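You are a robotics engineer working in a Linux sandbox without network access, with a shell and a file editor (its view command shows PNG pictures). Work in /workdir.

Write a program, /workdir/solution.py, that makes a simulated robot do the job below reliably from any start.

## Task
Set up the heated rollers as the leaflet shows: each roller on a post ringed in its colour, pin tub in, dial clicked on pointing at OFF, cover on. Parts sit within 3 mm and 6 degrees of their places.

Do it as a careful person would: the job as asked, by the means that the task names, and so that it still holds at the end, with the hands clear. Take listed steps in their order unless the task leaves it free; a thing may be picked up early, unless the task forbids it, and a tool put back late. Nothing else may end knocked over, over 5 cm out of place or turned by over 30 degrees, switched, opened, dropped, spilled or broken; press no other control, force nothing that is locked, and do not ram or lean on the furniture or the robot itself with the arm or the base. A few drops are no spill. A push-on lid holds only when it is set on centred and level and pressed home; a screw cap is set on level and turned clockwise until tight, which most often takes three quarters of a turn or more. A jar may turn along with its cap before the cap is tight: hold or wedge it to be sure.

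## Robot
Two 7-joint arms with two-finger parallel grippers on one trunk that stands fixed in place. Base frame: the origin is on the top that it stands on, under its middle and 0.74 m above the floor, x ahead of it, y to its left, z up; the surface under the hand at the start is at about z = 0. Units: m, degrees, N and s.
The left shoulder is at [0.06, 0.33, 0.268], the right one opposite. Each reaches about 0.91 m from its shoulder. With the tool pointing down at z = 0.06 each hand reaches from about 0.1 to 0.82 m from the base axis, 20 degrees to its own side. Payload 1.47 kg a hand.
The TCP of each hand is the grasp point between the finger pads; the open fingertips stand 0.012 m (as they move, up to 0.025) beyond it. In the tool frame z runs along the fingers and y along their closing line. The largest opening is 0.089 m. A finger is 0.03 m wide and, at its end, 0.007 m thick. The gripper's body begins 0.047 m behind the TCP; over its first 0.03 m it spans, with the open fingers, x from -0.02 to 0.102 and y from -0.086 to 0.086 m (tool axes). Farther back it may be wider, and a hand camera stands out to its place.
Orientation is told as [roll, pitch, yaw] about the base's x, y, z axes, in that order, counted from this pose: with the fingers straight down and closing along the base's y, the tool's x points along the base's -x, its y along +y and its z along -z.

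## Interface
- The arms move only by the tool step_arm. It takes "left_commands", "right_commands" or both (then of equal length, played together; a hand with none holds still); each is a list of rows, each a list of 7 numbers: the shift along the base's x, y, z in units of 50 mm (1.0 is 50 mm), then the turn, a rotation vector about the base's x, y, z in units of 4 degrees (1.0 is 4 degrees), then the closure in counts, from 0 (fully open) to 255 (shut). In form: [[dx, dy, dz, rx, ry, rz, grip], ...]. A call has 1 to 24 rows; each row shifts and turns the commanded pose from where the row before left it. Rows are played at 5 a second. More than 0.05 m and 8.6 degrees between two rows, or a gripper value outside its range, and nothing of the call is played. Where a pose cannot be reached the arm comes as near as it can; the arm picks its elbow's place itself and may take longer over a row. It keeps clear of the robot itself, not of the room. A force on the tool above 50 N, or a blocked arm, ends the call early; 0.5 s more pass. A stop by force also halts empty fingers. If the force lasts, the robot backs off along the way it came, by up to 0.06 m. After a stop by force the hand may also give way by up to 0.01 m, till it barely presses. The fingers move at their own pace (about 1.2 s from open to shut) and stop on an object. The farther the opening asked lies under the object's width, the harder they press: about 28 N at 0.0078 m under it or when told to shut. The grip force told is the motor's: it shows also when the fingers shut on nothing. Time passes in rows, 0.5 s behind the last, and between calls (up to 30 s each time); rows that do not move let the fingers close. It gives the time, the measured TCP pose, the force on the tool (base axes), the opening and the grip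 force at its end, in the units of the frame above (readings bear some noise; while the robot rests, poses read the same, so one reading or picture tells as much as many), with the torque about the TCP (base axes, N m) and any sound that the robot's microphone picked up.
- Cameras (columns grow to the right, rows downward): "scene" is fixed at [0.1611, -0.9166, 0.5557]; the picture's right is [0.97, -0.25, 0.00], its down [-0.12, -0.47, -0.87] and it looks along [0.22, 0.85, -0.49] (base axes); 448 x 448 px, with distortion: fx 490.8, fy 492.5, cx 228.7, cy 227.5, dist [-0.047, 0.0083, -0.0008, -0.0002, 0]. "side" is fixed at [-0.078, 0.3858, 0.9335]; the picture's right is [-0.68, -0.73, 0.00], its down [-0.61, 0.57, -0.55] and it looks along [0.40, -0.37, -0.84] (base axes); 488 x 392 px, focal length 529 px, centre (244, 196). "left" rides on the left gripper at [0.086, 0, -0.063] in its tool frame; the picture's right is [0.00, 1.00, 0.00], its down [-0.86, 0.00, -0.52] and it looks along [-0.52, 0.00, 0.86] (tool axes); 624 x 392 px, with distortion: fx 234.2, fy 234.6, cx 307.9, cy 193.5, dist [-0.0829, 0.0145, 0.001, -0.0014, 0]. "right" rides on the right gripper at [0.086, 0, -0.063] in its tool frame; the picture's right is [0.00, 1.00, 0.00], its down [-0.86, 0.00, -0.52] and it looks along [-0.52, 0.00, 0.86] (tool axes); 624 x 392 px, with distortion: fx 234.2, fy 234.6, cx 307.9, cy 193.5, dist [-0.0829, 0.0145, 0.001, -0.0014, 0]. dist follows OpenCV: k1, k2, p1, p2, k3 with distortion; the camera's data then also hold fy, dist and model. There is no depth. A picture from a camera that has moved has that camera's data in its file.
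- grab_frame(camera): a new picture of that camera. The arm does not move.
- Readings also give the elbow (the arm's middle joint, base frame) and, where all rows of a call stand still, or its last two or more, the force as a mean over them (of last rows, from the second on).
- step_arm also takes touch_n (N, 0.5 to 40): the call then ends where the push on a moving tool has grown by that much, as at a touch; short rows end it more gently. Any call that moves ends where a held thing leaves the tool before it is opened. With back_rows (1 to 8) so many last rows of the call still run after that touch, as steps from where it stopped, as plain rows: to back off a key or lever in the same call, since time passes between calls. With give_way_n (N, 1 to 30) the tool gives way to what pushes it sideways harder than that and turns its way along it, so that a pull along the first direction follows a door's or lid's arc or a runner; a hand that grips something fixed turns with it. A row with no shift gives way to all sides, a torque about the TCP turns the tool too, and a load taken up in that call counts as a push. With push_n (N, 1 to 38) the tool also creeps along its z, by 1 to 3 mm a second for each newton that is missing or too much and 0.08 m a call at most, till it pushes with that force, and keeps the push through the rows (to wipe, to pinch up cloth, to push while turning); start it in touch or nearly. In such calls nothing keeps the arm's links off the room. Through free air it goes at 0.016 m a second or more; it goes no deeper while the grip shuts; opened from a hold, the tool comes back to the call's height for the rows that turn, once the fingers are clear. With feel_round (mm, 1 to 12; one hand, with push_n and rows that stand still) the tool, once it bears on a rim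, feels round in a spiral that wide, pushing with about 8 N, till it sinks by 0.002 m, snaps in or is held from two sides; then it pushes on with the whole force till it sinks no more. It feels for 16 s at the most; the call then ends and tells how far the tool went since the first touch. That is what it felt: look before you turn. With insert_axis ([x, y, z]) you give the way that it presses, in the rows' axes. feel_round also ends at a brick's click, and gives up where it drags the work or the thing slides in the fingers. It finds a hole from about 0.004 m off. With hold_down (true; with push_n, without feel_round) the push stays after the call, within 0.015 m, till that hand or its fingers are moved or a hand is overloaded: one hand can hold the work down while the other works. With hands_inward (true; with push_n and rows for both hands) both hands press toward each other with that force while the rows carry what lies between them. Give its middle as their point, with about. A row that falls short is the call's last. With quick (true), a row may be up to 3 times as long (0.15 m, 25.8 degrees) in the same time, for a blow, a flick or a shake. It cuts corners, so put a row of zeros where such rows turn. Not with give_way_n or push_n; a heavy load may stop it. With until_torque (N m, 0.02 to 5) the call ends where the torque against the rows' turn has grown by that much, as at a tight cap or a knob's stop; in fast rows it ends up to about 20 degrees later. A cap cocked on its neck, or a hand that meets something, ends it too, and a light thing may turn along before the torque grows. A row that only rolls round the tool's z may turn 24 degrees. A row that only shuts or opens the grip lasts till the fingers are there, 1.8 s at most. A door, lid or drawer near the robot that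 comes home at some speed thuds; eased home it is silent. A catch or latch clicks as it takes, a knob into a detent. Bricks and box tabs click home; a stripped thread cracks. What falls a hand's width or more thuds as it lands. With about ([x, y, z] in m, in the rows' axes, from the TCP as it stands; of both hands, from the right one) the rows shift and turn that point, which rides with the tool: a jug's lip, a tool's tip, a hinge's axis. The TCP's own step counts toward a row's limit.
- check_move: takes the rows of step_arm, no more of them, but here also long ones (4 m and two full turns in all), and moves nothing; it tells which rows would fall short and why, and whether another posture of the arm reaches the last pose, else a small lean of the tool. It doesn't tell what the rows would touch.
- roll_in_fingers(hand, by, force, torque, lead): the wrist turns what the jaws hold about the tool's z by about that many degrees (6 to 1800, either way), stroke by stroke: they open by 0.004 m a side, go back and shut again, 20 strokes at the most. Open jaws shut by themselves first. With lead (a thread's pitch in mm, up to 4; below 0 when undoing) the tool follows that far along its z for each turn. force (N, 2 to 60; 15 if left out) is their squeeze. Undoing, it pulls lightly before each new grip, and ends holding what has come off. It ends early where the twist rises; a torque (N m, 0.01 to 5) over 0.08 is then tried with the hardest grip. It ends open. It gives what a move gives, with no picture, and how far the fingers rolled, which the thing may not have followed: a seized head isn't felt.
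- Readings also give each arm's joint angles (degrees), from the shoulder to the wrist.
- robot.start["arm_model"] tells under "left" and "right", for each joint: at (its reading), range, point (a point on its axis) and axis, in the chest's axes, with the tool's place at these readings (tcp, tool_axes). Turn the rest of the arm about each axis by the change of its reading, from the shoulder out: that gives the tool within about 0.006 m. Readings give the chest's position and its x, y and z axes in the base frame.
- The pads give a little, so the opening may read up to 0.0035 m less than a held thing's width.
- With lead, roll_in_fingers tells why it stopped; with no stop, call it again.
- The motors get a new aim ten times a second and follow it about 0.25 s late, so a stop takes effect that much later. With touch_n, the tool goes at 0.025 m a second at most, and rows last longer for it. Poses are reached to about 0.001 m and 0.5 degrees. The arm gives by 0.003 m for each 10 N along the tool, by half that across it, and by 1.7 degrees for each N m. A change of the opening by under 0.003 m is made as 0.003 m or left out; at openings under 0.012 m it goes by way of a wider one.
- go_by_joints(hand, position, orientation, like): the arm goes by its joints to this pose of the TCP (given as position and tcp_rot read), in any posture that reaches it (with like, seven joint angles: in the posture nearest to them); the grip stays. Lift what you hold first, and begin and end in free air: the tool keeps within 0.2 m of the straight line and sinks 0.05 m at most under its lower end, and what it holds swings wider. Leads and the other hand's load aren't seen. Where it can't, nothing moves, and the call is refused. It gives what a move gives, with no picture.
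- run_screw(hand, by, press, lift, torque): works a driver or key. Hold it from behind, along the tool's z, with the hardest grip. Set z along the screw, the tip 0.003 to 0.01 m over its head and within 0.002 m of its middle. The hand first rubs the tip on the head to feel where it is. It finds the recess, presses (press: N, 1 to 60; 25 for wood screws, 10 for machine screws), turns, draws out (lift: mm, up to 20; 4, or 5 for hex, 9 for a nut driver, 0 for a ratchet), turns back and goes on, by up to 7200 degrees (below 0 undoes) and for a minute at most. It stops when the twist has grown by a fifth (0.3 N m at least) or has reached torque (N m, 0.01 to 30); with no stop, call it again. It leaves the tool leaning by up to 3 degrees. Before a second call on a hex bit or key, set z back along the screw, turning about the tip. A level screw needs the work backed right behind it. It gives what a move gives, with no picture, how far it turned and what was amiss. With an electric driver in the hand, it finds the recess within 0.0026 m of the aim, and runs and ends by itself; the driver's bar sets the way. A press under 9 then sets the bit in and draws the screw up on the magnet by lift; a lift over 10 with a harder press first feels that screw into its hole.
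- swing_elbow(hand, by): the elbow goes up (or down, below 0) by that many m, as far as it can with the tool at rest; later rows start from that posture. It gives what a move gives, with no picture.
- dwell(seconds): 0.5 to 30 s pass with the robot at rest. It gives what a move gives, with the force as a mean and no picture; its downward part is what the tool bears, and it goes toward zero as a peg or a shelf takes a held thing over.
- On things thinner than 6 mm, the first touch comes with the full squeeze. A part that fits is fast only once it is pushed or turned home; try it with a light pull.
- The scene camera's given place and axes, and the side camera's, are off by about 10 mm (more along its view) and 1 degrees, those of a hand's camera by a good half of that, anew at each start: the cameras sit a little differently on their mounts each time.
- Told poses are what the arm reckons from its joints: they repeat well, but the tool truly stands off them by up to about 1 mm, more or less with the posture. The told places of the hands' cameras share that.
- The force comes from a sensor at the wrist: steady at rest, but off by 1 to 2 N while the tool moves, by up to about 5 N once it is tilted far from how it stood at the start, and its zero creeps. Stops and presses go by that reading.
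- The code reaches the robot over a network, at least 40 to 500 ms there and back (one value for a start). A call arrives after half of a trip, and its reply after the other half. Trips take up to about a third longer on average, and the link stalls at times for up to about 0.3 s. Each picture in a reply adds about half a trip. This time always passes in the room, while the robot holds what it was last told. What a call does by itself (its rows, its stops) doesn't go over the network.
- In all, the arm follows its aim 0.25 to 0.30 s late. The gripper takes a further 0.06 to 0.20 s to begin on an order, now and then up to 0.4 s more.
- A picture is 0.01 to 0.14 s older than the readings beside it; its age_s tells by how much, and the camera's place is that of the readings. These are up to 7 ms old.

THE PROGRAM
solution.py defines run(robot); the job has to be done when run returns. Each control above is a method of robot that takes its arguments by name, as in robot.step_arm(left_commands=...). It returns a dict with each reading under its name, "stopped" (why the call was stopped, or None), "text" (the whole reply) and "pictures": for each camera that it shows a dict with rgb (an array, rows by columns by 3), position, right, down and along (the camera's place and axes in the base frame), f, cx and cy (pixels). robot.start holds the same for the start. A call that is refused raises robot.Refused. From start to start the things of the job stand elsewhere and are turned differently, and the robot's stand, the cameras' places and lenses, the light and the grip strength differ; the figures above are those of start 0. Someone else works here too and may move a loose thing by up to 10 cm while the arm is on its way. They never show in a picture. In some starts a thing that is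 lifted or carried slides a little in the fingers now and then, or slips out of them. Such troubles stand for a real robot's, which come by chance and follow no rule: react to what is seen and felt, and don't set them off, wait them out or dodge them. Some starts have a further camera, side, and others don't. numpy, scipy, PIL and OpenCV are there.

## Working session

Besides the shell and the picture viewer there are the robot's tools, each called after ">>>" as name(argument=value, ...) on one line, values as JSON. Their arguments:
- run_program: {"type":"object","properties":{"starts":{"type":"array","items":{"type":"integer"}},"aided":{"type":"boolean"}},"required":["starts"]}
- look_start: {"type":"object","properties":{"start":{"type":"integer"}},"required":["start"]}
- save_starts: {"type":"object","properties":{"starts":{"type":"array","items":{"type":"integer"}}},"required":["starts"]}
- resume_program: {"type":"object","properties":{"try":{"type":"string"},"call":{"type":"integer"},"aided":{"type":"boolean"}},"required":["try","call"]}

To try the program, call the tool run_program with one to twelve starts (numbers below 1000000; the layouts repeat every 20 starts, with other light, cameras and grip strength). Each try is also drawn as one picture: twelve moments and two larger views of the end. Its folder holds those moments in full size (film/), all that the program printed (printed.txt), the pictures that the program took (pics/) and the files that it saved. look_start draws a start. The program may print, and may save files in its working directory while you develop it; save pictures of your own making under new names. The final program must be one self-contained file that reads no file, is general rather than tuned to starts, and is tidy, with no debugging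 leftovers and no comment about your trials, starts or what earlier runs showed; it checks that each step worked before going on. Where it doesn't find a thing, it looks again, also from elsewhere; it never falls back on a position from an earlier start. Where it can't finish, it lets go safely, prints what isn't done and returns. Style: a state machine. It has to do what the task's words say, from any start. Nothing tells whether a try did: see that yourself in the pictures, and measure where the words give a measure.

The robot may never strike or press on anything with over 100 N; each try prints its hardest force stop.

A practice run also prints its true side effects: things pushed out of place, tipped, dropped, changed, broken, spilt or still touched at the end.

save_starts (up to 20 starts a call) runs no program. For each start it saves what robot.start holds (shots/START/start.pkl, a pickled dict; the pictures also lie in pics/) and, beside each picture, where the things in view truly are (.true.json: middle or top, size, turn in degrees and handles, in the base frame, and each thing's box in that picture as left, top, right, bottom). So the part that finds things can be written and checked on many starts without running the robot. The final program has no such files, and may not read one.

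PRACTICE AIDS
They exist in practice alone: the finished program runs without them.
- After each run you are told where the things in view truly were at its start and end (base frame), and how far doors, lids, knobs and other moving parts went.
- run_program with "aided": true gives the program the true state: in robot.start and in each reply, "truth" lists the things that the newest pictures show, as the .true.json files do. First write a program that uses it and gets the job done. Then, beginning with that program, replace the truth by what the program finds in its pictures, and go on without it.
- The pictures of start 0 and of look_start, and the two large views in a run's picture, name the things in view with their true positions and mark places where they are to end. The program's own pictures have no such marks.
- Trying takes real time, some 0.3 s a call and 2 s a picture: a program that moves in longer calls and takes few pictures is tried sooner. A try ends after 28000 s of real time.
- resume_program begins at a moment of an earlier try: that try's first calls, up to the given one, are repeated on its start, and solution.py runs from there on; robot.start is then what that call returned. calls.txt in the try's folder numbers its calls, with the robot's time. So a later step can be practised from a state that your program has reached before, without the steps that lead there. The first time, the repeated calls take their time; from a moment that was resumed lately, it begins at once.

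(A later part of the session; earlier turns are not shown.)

```bash
cd /workdir/dev && ls && wc -l src/*.py && cat src/75_plan.py
```

```text
base.py
build.py
cal2_004_start0.pkl
cal2_004_start14.pkl
cal2_004_start2.pkl
cal2_004_start5.pkl
cal2_005_start1.pkl
cal2_005_start3.pkl
cal2_005_start4.pkl
cal3_004_start0.pkl
cal3_004_start14.pkl
cal3_004_start2.pkl
cal3_004_start5.pkl
cal3_005_start1.pkl
cal3_005_start3.pkl
cal3_005_start4.pkl
cal3_010_start13.pkl
cal3_010_start16.pkl
cal3_010_start17.pkl
cal3_012_start0.pkl
cal3_015_start1.pkl
cal3_015_start2.pkl
cal3_015_start3.pkl
cal3_015_start4.pkl
cal3_015_start5.pkl
cal3_015_start7.pkl
cal3_018_start10.pkl
cal3_018_start14.pkl
cal3_018_start15.pkl
cal_0.pkl
cal_14.pkl
cal_2.pkl
cal_5.pkl
debug.py
dims.py
e1.py
e2.py
e3.py
e4.py
e5.py
ed.py
go.py
h.pkl
holdset.pkl
holdset.py
holdstat.py
kin.py
lg
mont.py
o1.txt
o2.txt
off.py
order.py
probe_dial.py
probe_or.py
probe_ref.py
probe_survey.py
sh.py
sim.py
src
src_bak1
src_bak2
src_bak3
src_bak4
t1.py
t10.py
t11.py
t12.py
t13.py
t14.py
t15.py
t16.py
t17.py
t18.py
t19.py
t2.py
t20.py
t21.py
t22.py
t23.py
t24.py
t25.py
t26.py
t27.py
t28.py
t29.py
t3.py
t30.py
t31.py
t32.py
t33.py
t34.py
t35.py
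t36.py
t4.py
t5.py
t6.py
t7.py
t8.py
t9.py
vis0.py
w16.pkl
why.py
world_004_start0.pkl
world_004_start14.pkl
world_004_start2.pkl
world_004_start5.pkl
world_005_start1.pkl
world_005_start3.pkl
world_005_start4.pkl
    10 src/00_head.py
   167 src/10_geometry.py
    59 src/20_gripper.py
   327 src/30_view.py
   130 src/40_heater.py
    72 src/45_room.py
   358 src/50_parts.py
   314 src/60_arm.py
   105 src/70_world.py
   178 src/75_plan.py
   438 src/80_job.py
  2158 total

# ---------------------------------------------------------------- planning

ROLLS = [Pose(R=turn(UP * np.radians(15 * k))) for k in range(24)]
ALL_HEADINGS = np.radians(np.arange(0, 360, 30))
SLACK, LEAST_GAP, HOVER, CLEAR_HEIGHT, CLEAR_OF_COLUMN = 0.010, 0.002, 0.05, 0.155, 0.21


@lru_cache(maxsize=None)
def holds(kind, lying):
    """The ways to hold such a part to put it down upright or lying, the surest first:
    each a cost and the tool's pose in the part's frame."""
    tip, found = tip_reach(kind.width), []
    line = np.outer(np.arange(kind.grip_low + 0.0005, kind.height, 0.001), UP)
    body = np.concatenate([solid.skin(0.008) for solid in kind.solids(Pose())])
    best_tilt, best_height = (90, kind.height / 2) if lying else (0, kind.height)
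    for tilt in range(-150, 181, 15):
        R = turn(Y_AXIS * np.radians(tilt)) @ TOOL_DOWN
        sine, cosine = np.abs(R[[0, 2], 2])
        # The shallower bites let the pads' corners pass the axis of a lying part and yet stay off the table.
        dips = [kind.radius - 0.0035] * int(sine > 0.4) + [0.0055] * int(sine > 0.8)
        for dip, bite in [(1, 0.010)] + [(dip, (dip - 0.016 * cosine) / sine) for dip in dips]:
            ways = []
            for anchor in line[::-1]:
                hold = Pose(anchor + R[:, 2] * (bite - tip), R)
                x, _, z = hold.local(line).T
                touching = line[(np.abs(x) < 0.013) & (z < tip - 0.002) & (z > tip - 0.038), 2]
                lowest = hold.at(UP * tip)[2] - 0.016 * sine
                if (len(touching) >= 6 and (abs(tilt) >= 90 or lying or lowest > kind.grip_low + 0.003)
                        and distances(PALM_SOLIDS, hold.local(body)).min() > 0.006):
                    cost = (abs(abs(tilt) - best_tilt) / 30 + 0.7 * (tilt < 0) + 0.1 * max(0, 20 - len(touching))
                            + 20 * max(0, abs(touching.mean() - best_height) - 0.010) + 0.7 * (dip < 0.006))
                    ways.append((cost, hold))
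            lower = ways[len(ways) * (5 if lying else 3) // 6:]
            found += sorted(ways, key=lambda way: way[0])[:1] + lower[:len(ways) > 20]
    return sorted(found, key=lambda way: way[0])


def load_balls(kind, hold):
    """The hand's balls together with some that cover the part in it."""
    solid = kind.solids(hold.inverse())[0]
    half = solid.half if isinstance(solid, Box) else solid.half[[0, 0, 1]]
    counts = np.ceil(half / half.min()).astype(int)
    middles = solid.pose.at(grid(*[(2 * np.arange(n) + 1 - n) * h / n for h, n in zip(half, counts)]))
    return np.r_[HAND_BALLS, np.c_[middles, np.full(len(middles), 1.3 * half.min())]]


def from_column(place):
    """The level line from the nearer column's axis to the place."""
    return (place - LEFT_COLUMN_FOOT * (1, np.copysign(1, place[1]), 0)) * (1, 1, 0)


def hover_over(tool):
    """The tool drawn back from a part: upward, away from a near column, and square to the fingers' closing line."""
    away, across = from_column(tool.p), tool.R[:, 1]
    back = UP + 0.7 * unit(away) * ramp(np.linalg.norm(away), 0.16, 0.10)
    return tool.shifted(HOVER * unit(back - across * (across @ back)))


def raised(tool, kind=None, hold=None):
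    """The tool lifted till neither the hand nor the part that it holds can meet the parts on the table,
    and brought forward from a near column."""
    points = [gripper_skin(50)] + [solid.corners() for solid in (kind.solids(hold.inverse()) if kind else [])]
    x, y, _ = from_column(tool.p)
    forward = np.sqrt(CLEAR_OF_COLUMN ** 2 - y ** 2) - x if np.hypot(x, y) < CLEAR_OF_COLUMN else 0
    return tool.shifted([forward, 0, max(0, CLEAR_HEIGHT - tool.at(np.concatenate(points))[:, 2].min())])


def end_view_poses(part, screens):
    """Yields lists of tool poses from which the camera sees an end of the part, the best views first."""
    ends = [(part.pose.at(UP * z), sign * part.pose.axis) for sign, z in ((1, part.kind.height), (-1, 0))]
    for distance, lift in ((0.26, 0.9), (0.33, 0.8), (0.3, 1.4)):
        for end, outward in (end for end in ends if end[1][2] > -0.3):
            eyes = [end + distance * unit(outward + lift * UP + aside * np.cross(UP, outward)) for aside in (0, 0.5, -0.5)]
            eyes = [eye for eye in eyes if not any(crosses(solid, end[None], eye, 0.004)[0] for solid in screens)]
            if eyes:
                yield [tool for eye in eyes for tool in view_poses(eye, end, ALL_HEADINGS)]


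class Contact:
    """The tool's pose where it takes or leaves a part, and the pose and the posture high above it."""

    def __init__(self, tool, top, posture, cost):
        self.tool, self.top, self.posture, self.cost = tool, top, posture, cost


class Plan:
    """An arm takes the part at the contact, with the tool at hold in the part's frame, and brings it to the goal."""

    def __init__(self, part, arm, hold, contact, goal, cost):
        self.part, self.arm, self.hold, self.contact, self.goal, self.cost = part, arm, hold, contact, goal, cost


class Planner:
    """Finds how to move one part among everything else."""

    def __init__(self, world, part, robot_parts, tight):
        """robot_parts tells for each arm what of the robot is in its way.
        If they are drawn tight, the robot is asked about each pose near a column."""
        self.part, self.kind, self.robot_parts, self.tight = part, part.kind, robot_parts, tight
        self.floor = [TABLE] + world.boards + heater_solids(world.heater)[:1]
        self.solids = world.furnishings + heater_solids(world.heater)[1:] + world.part_solids(part) + [BACK_WALL]
        width = round(self.kind.width * 1000)
        closed = gripper_skin(width)
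        self.skin = np.r_[gripper_skin(width + round(SLACK * 1000)), closed[closed[:, 2] > 0.015]]

    def hand_room(self, arm, hold, pose):
        """The least gap round the hand on its way down to the part at this pose;
        -1 if it comes too near the floor or the part would meet something on that way."""
        tool = pose @ hold
        if abs(tool.R[2, 1]) > 0.42 or tool.axis[2] > 0.1 or arm.has_failed(tool):
            return -1
        skin = tool.at(self.skin)
        if distances(self.floor, skin[skin[:, 2] < BODY_TOP + 0.003]).min(initial=1) < 0.0023:
            return -1
        hover = hover_over(tool)
        way = np.array([tool.p, hover.p, raised(hover).p]) - tool.p
        gap = swept_gap(self.solids + self.robot_parts[arm], skin, way, LEAST_GAP)
        body = self.kind.solids(pose)[0]
        around = [solid for solid in self.solids + self.floor if body.distance(solid.pose.p) > 0]
        way[0] = 0.4 * way[1]
        return gap if gap > LEAST_GAP and swept_gap(around, body.skin(0.016), way, -0.004) > -0.004 else -1

    def contacts(self, arm, hold, pose, rolls):
        """The best contacts, cheapest first, for these rolls of the hold about the part at this pose.
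        Their keys are the roll and whether the wrist is flipped, which can't be changed with a load."""
        tools = [pose @ ROLLS[roll] @ hold for roll in rolls]
        gaps = np.array([self.hand_room(arm, ROLLS[roll] @ hold, pose) for roll in rolls])
        usable = np.flatnonzero(gaps > 0)
        if not len(usable):
            return {}
        owner, q = arm.chain.postures(np.array([tools[i].p for i in usable]), np.array([tools[i].R for i in usable]))
        if not len(q):
            return {}
        owner = usable[owner]
        hovers = [hover_over(tool) for tool in tools]
        tops = {i: raised(hovers[i], self.kind, hold) for i in usable}
        solids = self.solids + self.robot_parts[arm] + self.floor
        strain = arm.chain.strain(q)
        q, low_gap = arm.chain.follow(q, np.array([hovers[i].p - tools[i].p for i in owner]), solids)
        q, high_gap = arm.chain.follow(q, np.array([tops[i].p - hovers[i].p for i in owner]), solids)
        gap = np.minimum(low_gap, high_gap)
        cost = (np.maximum(strain, arm.chain.strain(q)) + 2 * ramp(gaps[owner], 0.012, 0) ** 2 + 2 * ramp(gap, 0.03, 0)
                + 0.1 * np.abs(q - arm.posture).max(1))
        found = {}
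        for k in np.argsort(cost):
            i = owner[k]
            if gap[k] > 0.005 and not arm.has_failed(tools[i], q[k]):
                found.setdefault((rolls[i], is_flipped(q[k])), Contact(tools[i], tops[i], q[k], cost[k]))
        return {key: contact for key, contact in found.items() if not self.tight
                or np.linalg.norm(from_column(contact.tool.p)) > CLEAR_OF_COLUMN or arm.can_reach(contact.tool)}

    def leaves(self, arm, hold, goal):
        """The rolls and contacts at which the arm can leave at the goal the part that it holds now."""
        contacts = self.contacts(arm, hold, goal.pose, self.kind.alike)
        return [(roll, contact) for (roll, flipped), contact in contacts.items() if flipped == is_flipped(arm.posture)]

    def plan(self, arms, goals, most_cost):
        """The best way to take the part and bring it to one of the goals; None if there is none."""
        best = None
        for hold_cost, hold in holds(self.kind, goals[0].pose.tilt > 45) if goals else ():
            if hold_cost + 1.2 > most_cost:
                break
            for arm in arms:
                takes = self.contacts(arm, hold, self.part.pose, self.kind.grips)
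                for goal in goals if takes else ():
                    leaves = self.contacts(arm, hold, goal.pose, self.kind.grips)
                    pairs = [(hold_cost + take.cost + leaves[key].cost, roll, flipped)
                             for (roll, flipped), take in takes.items()
                             for key in (((roll + k) % 24, flipped) for k in self.kind.alike) if key in leaves]
                    if pairs and min(pairs)[0] < most_cost:
                        most_cost, roll, flipped = min(pairs)
                        best = Plan(self.part, arm, ROLLS[roll] @ hold, takes[roll, flipped], goal, most_cost)
                        break
                if best and best.cost < hold_cost + 2:
                    break
        return best
```

```bash
cd /workdir/dev && cat src/80_job.py
```

```text
# ---------------------------------------------------------------- the job

MOST_STEPS, MOST_TROUBLES, MOST_INSERTIONS = 500, 14, 3
EASY_COST, MOST_COST = 4.5, 20
OVER_ROLLERS, ARMS_APART = 0.128, 0.04
ANY_PART = Box(Pose(), (0, -1, 0), (0.7, 1, 0.125))


class Job:
    """The state machine. Each state is a method that returns the next one; Trouble in any leads to recover."""

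    def __init__(self, robot):
        self.arms = [Arm(robot, "right"), Arm(robot, "left")]
        self.world = World()
        self.arm, self.plan, self.doubtful, self.holding = self.arms[0], None, None, False
        self.surveys = self.troubles = self.insertions = self.detours = 0
        self.inspected = self.confused = False

    def run(self):
        state = self.clear_table_top
        for _ in range(MOST_STEPS):
            try:
                state = state()
            except Trouble as trouble:
                print(f"{state.__name__}: {trouble}")
                log('TROUBLE', trouble)
                self.troubles += 1
                state = self.recover if self.troubles <= MOST_TROUBLES + 3 * self.holding else None
            if not state:
                break
        self.finish()

    # ---- moving and looking

    def other(self, arm):
        return self.arms[self.arms[0] is arm]

    def stand(self, arm, tight=False):
        """The robot's fixed parts, as wide as this arm has to keep off them."""
        own, other = [LEAST_KEEP_OUT] * 2 if tight else (OWN_KEEP_OUT, OTHER_KEEP_OUT)
        return MAST + arm.column(own) + self.other(arm).column(other)

    def obstacles(self, arm, things=ANY_CLUTTER):
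        return self.stand(arm) + self.other(arm).links(ARMS_APART) + [TABLE, BACK_WALL, ANY_PART] + things

    def planner(self, part, tight=False):
        return Planner(self.world, part, {arm: self.stand(arm, tight) for arm in self.arms}, tight)

    def look(self):
        arm, other = self.arm, self.other(self.arm)
        return arm.look(MAST + arm.column() + arm.links()[:FOREARM.stop] + other.column() + other.links())

    def look_from(self, eye, target, headings=ALL_HEADINGS):
        """A list with the view from there; an empty one if the camera can't get there."""
        reached = self.arm.swing_to_any(view_poses(eye, target, headings), self.obstacles(self.arm))
        return [self.look()] if reached else []

    def park(self, arm):
        place = np.array([0.33, 0.55 * np.sign(arm.chain.shoulder[1]), 0.36])
        tools = [Pose(place, roll.R @ TOOL_DOWN) for roll in ROLLS[::3]]
        if np.linalg.norm(arm.pose.p - place) > 0.02 and not arm.swing_to_any(tools, self.obstacles(arm)):
            raise Trouble(f"the {arm.side} arm finds no way aside")

    def use(self, arm):
        self.park(self.other(arm))
        self.arm = arm

    def withdraw(self):
        """Lift the hand, with what it holds, clear of everything on the table."""
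        load = (self.plan.part.kind, self.plan.hold) if self.holding else ()
        if raised(self.arm.pose, *load).p[2] > self.arm.pose.p[2] + 0.003:
            self.arm.move(hover_over(self.arm.pose), 0.012)
            self.arm.move(raised(self.arm.pose, *load))

    def reach_over(self, contact, things, hand_balls):
        """Swing to the top of a contact. Tells whether the robot would go down from there; if not, it is shunned."""
        arm = self.arm
        if (arm.swing(contact.posture, contact.top, self.obstacles(arm, things), hand_balls)
                and arm.can_move(hover_over(contact.tool), contact.tool)):
            return True
        arm.shun(contact.tool, contact.posture)
        log('SHUN')
        return False

    def view_heater(self):
        """Look at the heater from all round and learn where it is; the first time, also how the camera sits."""
        arm, world, shift = self.arm, self.world, 0.4 * self.surveys
        side = np.sign(arm.chain.shoulder[1])
        eye = np.array([0.33, 0.05 * side, 0.46]) + 0.06 * np.sin([shift, 2 * shift, 0])
        views = self.look_from(eye, (0.31, 0, 0), np.radians([180, 170, 190, 0]))
        if not views:
            raise Trouble("there is no way to look at the heater")
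        screens = [solid for part in world.parts if part.seat and part.kind is not COVER for solid in part.solids()]
        guesses = [pose for pose in (world.heater, spot_heater(views)) if pose]
        if not guesses:
            raise Trouble("the heater is not to be seen")
        pose = guesses[-1]
        if arm.camera.calibrated:
            fits = [fit_heater(guess, views, FLAT_SPREAD, screens) for guess in guesses]
            pose = max(fits, key=lambda fit: fit.support).pose
        for angle in side * (np.radians(135 + 90 * np.arange(4)) + shift):
            eye = pose.p + 0.07 * np.array([np.cos(angle), np.sin(angle), 0]) + 0.33 * UP
            views += self.look_from(eye, pose.p + 0.04 * UP, angle + np.radians([0, -15, 15, -30, 30]))
        if arm.camera.calibrated:
            fit = fit_heater(pose, views, FLAT_SPREAD, screens)
        else:
            fit = calibrate(arm.camera, views, pose)
            if fit.support < 0.7 or len(views) < 3:
                arm.camera = None
                raise Trouble("the pictures of the heater do not agree")
        log('heater', fit.pose.p, fit.pose.R[:2, 0], fit.support, arm.camera.correction)
        if fit.support > 0.4:
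            world.place_heater(fit.pose)
        return views

    def view_side(self):
        """Look over this arm's half of the table, from other places each time."""
        side, views = np.sign(self.arm.chain.shoulder[1]), []
        middle = np.array([0.33, (0.30, 0.38, 0.24)[self.surveys % 3] * side, 0])
        for offset in circle(4) @ turn(UP * 0.5 * self.surveys) * (0.17, 0.24 * side, 0):
            views += self.look_from(middle + offset + 0.40 * UP, middle + 0.3 * offset)
        return views

    # ---- the part in the hand

    def still_held(self):
        return abs(self.arm.opening - self.plan.part.kind.width) < 0.0045

    def measure_hold(self):
        """Learn from a new view how the part sits in the fingers; it may have slid. Gives the view."""
        plan, kind, view = self.plan, self.plan.part.kind, self.look()
        if not self.still_held():
            raise Trouble(f"the {kind.name} has slipped out")
        pose, pads = view.tool @ plan.hold.inverse(), plan.hold @ Pose(UP * 0.012)
        firm = Fit(pose, kind.held_outlines, [view], [8e-4, 0.001, 4e-4, 0.003, 0.008, 0.003], pivot=pads)
        sideways, deeper, degrees = kind.slides
        slides = grid(span(sideways, 0.001), [0], span(deeper, 0.001), [0], np.radians(span(degrees, 1.5)), [0])
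        slid = search(firm.pose, kind.held_outlines, [view], slides, pivot=pads)
        spread = np.maximum(np.ptp(slides, axis=0) / 12, [0, 6e-4, 4e-4, 0.003, 0.003, 0.003])
        slid = Fit(slid, kind.held_outlines, [view], spread, (), (3, 2, 2), pads)
        pose = slid.pose if slid.support > firm.support + (0.1 if self.insertions else 0.22) else firm.pose
        for name, fit in (('firm', firm), ('slid', slid)):
            d = (view.tool.inverse() @ fit.pose @ pads), plan.hold.inverse() @ pads
            d = d[1].step_to(d[0])
            log('hold', name, '*' * (fit.pose is pose), fit.hits, fit.expected, (d[:3] * 1000).round(1), np.degrees(d[3:]).round(1))
        if kind is DIAL:
            marked = DIAL.find_mark(pose, [view], ())
            log('mark', marked and np.degrees(pose.step_to(marked)[3:]))
            pose = marked or pose
        plan.hold = pose.inverse() @ view.tool
        if kind.top_evidence(pose, [view], ()) < -0.8:
            raise Trouble(f"the {kind.name} is held upside down")
        return view

    def measure_heater(self, view):
        """Learn from the view exactly where the heater is. Tells whether it is about where it was."""
        held = self.plan.part.kind.solids(view.tool @ self.plan.hold.inverse())
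        screens = self.world.part_solids(self.plan.part) + held * (self.plan.part.kind is not COVER)
        fit = fit_heater(self.world.heater, [view], [0.002, 0.002, 4e-4, 1e-3, 1e-3, 0.005], screens)
        d = self.world.heater.step_to(fit.pose)
        log('heater sup %.2f' % fit.support, fit.expected, d[:3] * 1000, np.degrees(d[3:]))
        if fit.support > 0.4:
            self.world.place_heater(fit.pose)
        return fit.support > 0.25 or fit.expected.sum() < 40

    def tool_over_goal(self, height):
        return (self.world.heater @ self.plan.goal.seat).shifted(UP * height) @ self.plan.hold

    def height_over_goal(self):
        return self.arm.pose.p[2] - self.tool_over_goal(0).p[2]

    def nearest_arms(self, part):
        return sorted(self.arms, key=lambda arm: np.linalg.norm(arm.chain.shoulder - part.pose.p))

    def plan_for(self, part, most_cost, to_seat=True, to_spot=False, tight=False):
        """The cheapest plan for the part, or None. Putting it on a spot costs extra, and more each time."""
        world, best, extra = self.world, None, 2 * (1 + self.detours)
        choices = [(world.seat_goals(part.kind), 0)] if to_seat else []
        if to_spot:
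            choices += [(world.spot_goals(part, False), extra), (world.spot_goals(part, part.pose.tilt > 45), 2 * extra)]
        for goals, surcharge in choices:
            plan = self.planner(part, tight).plan(self.nearest_arms(part), goals, most_cost - surcharge)
            if plan:
                best, most_cost = plan, plan.cost + surcharge
        if best: log('PLAN', part.kind.name, part.pose.p, 'tilt %.0f' % part.pose.tilt, best.arm.side, 'phi %.0f' % (np.sign(best.hold.R[2, 0] + 1e-6) * degrees_between(-best.hold.axis, UP)), 'cost %.1f' % best.cost, 'seat' if best.goal.seat else (best.goal.pose.p, round(best.goal.pose.tilt)), 'TIGHT' * tight, np.degrees(best.contact.posture).round())
        return best

    # ---- states

    def clear_table_top(self):
        for arm in self.arms:
            if arm.pose.p[2] < 0.33:
                arm.move(arm.pose.shifted(UP * (0.33 - arm.pose.p[2])))
        return self.survey

    def survey(self):
        """Find the heater, what sits on it, and everything else on the table."""
        world, views = self.world, []
        try:
            for arm in sorted(self.arms, key=lambda arm: arm is not self.arm):
                self.use(arm)
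                new_camera = arm.camera is None
                own = self.view_heater() if new_camera or not views else []
                own += self.view_side()
                if new_camera:
                    world.place_heater(calibrate(arm.camera, own, world.heater).pose)
                views += own
        finally:
            self.surveys += 1
        world.forget_loose()
        world.check_seats(views)
        world.find_loose(views)
        self.inspected, self.confused = True, False
        return self.choose

    def inspect(self):
        """See from all round that what was put on the heater sits right."""
        self.inspected = self.world.check_seats(self.view_heater())
        if not self.inspected:
            raise Trouble("something does not sit right on the heater")
        return self.choose

    def choose(self):
        """Take the first of the parts now due that is easy to bring to its seat."""
        due = self.world.due_kinds()
        if due in ([], [COVER]) and not self.inspected:
            return self.inspect
        if not due:
            return None
        for part in self.world.loose(due):
            if not part.sure:
                self.doubtful = part
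                return self.examine
            self.plan = self.plan_for(part, EASY_COST)
            if self.plan:
                return self.approach
        return self.choose_harder

    def choose_harder(self):
        """Allow awkward holds and a handier place on the way; then a squeeze past a column; then moving a neighbour."""
        due = self.world.due_kinds()
        parts = self.world.loose(due)
        if not parts:
            raise Trouble(f"no {due[0].name} is to be seen")
        for arm in self.arms:
            self.park(arm)
        plans = chain((self.plan_for(part, MOST_COST, True, True, tight) for tight in (False, True) for part in parts),
                      (self.plan_for(part, MOST_COST, False, True) for part in self.world.neighbours(parts)))
        self.plan = next(filter(None, plans), None)
        if not self.plan:
            for arm in self.arms:
                arm.failures.clear()
            raise Trouble(f"no {parts[0].kind.name} can be reached")
        return self.approach

    def examine(self):
        """Look at the ends of a part whose top has not been seen yet, till it is clear which way up it is."""
        part, kind, screens, views = self.doubtful, self.doubtful.kind, self.world.screens(self.doubtful), []
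        self.use(self.nearest_arms(part)[0])
        for tools in end_view_poses(part, screens):
            if self.arm.swing_to_any(tools, self.obstacles(self.arm, self.world.solids())):
                views.append(self.look())
                fits = [refit_part(kind, way, views, screens) for way in kind.ways_up(part.pose)]
                evidence = [kind.top_evidence(fit.pose, views, screens) for fit in fits]
                log('examine', np.round(evidence, 2), [round(fit.support, 2) for fit in fits])
                if fits[np.argmax(evidence)].support > 0.4:
                    part.pose = fits[np.argmax(evidence)].pose
                    if max(evidence) > 0.5:
                        break
        part.sure = True
        return self.choose

    def approach(self):
        """Bring the open hand over the part and see exactly where it is."""
        plan, part, kind, arm = self.plan, self.plan.part, self.plan.part.kind, self.plan.arm
        self.use(arm)
        arm.grip(kind.width + SLACK)
        if not self.reach_over(plan.contact, self.world.solids(), HAND_BALLS):
            return self.choose
        arm.move(hover_over(plan.contact.tool))
        view, screens = self.look(), self.world.screens(part)
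        fit = refit_part(kind, part.pose, [view], screens)
        d = part.pose.step_to(fit.pose)
        evidence = kind.top_evidence(fit.pose, [view], screens)
        log('refit sup %.2f' % fit.support, fit.expected, d[:3] * 1000, np.degrees(d[3:]), 'ev %.1f' % evidence)
        if fit.support < 0.4:
            raise Trouble(f"the {kind.name} is no longer where it was")
        if evidence < -0.6:
            part.pose = kind.ways_up(fit.pose)[-1]
            self.withdraw()
            return self.choose
        part.pose = fit.pose
        marked = kind is DIAL and DIAL.find_mark(fit.pose, [view], screens)
        if marked:
            log('mark', np.degrees(fit.pose.step_to(marked)[3:]))
            plan.hold, part.pose = marked.inverse() @ fit.pose @ plan.hold, marked
        return self.grasp

    def grasp(self):
        arm, kind = self.arm, self.plan.part.kind
        tool = self.plan.part.pose @ self.plan.hold
        self.inspected = self.inspected and kind is COVER
        self.world.dial_clicked &= kind is not DIAL
        arm.move(hover_over(tool))
        arm.feel(tool, 4)
        if np.linalg.norm(arm.pose.p - tool.p) > 0.0025:
            arm.shun(tool)
            raise Trouble(f"the fingers met something on their way to the {kind.name}")
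        arm.grip(0)
        if not self.still_held():
            arm.shun(tool)
            raise Trouble(f"the fingers did not close on the {kind.name}")
        self.holding, self.insertions, arm.heard = True, 0, ""
        self.withdraw()
        return self.carry

    def carry(self):
        plan, arm, kind = self.plan, self.arm, self.plan.part.kind
        for roll, contact in self.planner(plan.part).leaves(arm, plan.hold, plan.goal)[:8]:
            if self.reach_over(contact, self.world.solids(plan.part), load_balls(kind, plan.hold)):
                plan.hold = ROLLS[roll] @ plan.hold
                return self.align if plan.goal.seat else self.set_aside
        raise Trouble(f"there is no way to carry the {kind.name}")

    def align(self):
        """Come down over the seat in steps, each time seeing where the part and the heater are."""
        kind, seat = self.plan.part.kind, self.plan.goal.seat
        heights = (OVER_ROLLERS - seat.p[2], kind.mouth + 0.008)
        for height in heights[min(self.insertions, 1):]:
            self.arm.move(self.tool_over_goal(height), 0.015)
            if not self.measure_heater(self.measure_hold()) and height == heights[0]:
                raise Trouble("the heater is no longer where it was")
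        self.arm.move(self.tool_over_goal(kind.mouth + 0.005))
        return self.insert

    def insert(self):
        """Lower the part by touch till it is home; if it catches on a rim, feel round for the way in."""
        arm, kind = self.arm, self.plan.part.kind
        self.insertions += 1
        self.inspected = False
        if not arm.feel(self.tool_over_goal(max(0.001, kind.mouth - 0.010)), 12, 0.0015):
            arm.feel(self.tool_over_goal(-0.002), 8, 0.003)
        log('height', self.height_over_goal())
        home = max(0.004, 0.2 * kind.mouth)
        if self.height_over_goal() > home:
            arm.stay(3, push_n=10, feel_round=5, insert_axis=[0, 0, -1])
            log('height', self.height_over_goal())
        if self.height_over_goal() < home:
            return self.click if kind is DIAL else self.release
        arm.move(arm.pose.shifted(UP * (kind.mouth + 0.008 - self.height_over_goal())), 0.004)
        if self.insertions == MOST_INSERTIONS:
            raise Trouble(f"the {kind.name} does not go home")
        return self.align

    def click(self):
        """Turn the dial on its spindle to point at OFF, then press it with the closed fingertips till it snaps on."""
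        arm, plan = self.arm, self.plan
        self.measure_hold()
        seat = self.world.heater @ plan.goal.seat
        arm.move(Pose((arm.pose @ plan.hold.inverse()).p, seat.R) @ plan.hold)
        arm.grip(DIAL.width + SLACK)
        self.holding = False
        arm.move(arm.pose.shifted(0.025 * UP), 0.012)
        arm.grip(0)
        lowest = arm.pose.at([np.clip(-0.3 * arm.pose.R[2, 0], -0.015, 0.015), 0, tip_reach(0)])
        tool = arm.pose.shifted(seat.at(UP * DIAL.height) - lowest)
        arm.move(tool.shifted(0.008 * UP), 0.006)
        for newtons in (28, 38):
            if "snap" not in arm.heard:
                arm.feel(tool.shifted(-0.022 * UP), newtons, 0.001)
                arm.move(tool.shifted(0.008 * UP), 0.006)
        self.world.dial_clicked = "snap" in arm.heard
        if not self.world.dial_clicked:
            raise Trouble("the dial does not click on")
        return self.release

    def set_aside(self):
        plan, arm = self.plan, self.arm
        arm.move(hover_over(plan.goal.pose @ plan.hold))
        self.measure_hold()
        tool = plan.goal.pose @ plan.hold
        arm.move(hover_over(tool))
        arm.feel(tool.shifted(-0.003 * UP), 3)
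        return self.release

    def release(self):
        part, goal = self.plan.part, self.plan.goal
        self.arm.grip(part.kind.width + SLACK)
        self.holding, self.detours = False, 0 if goal.seat else self.detours + 1
        part.seat, part.pose = goal.seat, self.world.heater @ goal.seat if goal.seat else goal.pose
        self.withdraw()
        if self.confused:
            return self.survey
        return self.inspect if goal.seat and not self.world.is_seated(part, [self.look()]) else self.choose

    def recover(self):
        """Get the hand empty and clear of the table, then look everything over."""
        arm, self.confused = self.arm, True
        arm.stay(3)
        self.holding = self.holding and self.still_held()
        if not self.holding and self.plan:
            arm.grip(max(arm.opening, self.plan.part.kind.width + SLACK))
        with suppress(Trouble):
            self.withdraw()
        return self.put_back if self.holding else self.survey

    def put_back(self):
        """Find a free place for the part in the hand."""
        plan, world = self.plan, self.world
        planner = self.planner(plan.part)
        for goal in world.spot_goals(plan.part, False) + world.spot_goals(plan.part, True) + [plan.part]:
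            if planner.leaves(self.arm, plan.hold, goal):
                plan.goal = goal
                return self.carry
        raise Trouble(f"there is no place for the {plan.part.kind.name}")

    # ---- the end

    def let_go(self):
        if self.holding:
            self.arm.feel(self.arm.pose.shifted(-UP * self.arm.pose.p[2]), 4, 0.015)
            self.arm.grip(self.plan.part.kind.width + SLACK)
            self.holding = False
        self.withdraw()

    def finish(self):
        """Set down what is still in the hand, take the hands away and tell what is left to do."""
        for step in [self.let_go] + [partial(self.park, arm) for arm in self.arms]:
            try:
                step()
            except Trouble as trouble:
                print(f"finish: {trouble}")
        left = [kind.name for kind in KINDS for seat in kind.seats if self.world.is_free(seat)]
        print("Not done: " + ", ".join(left) if left else "The heated rollers are set up.")


def run(robot):
    Job(robot).run()
```

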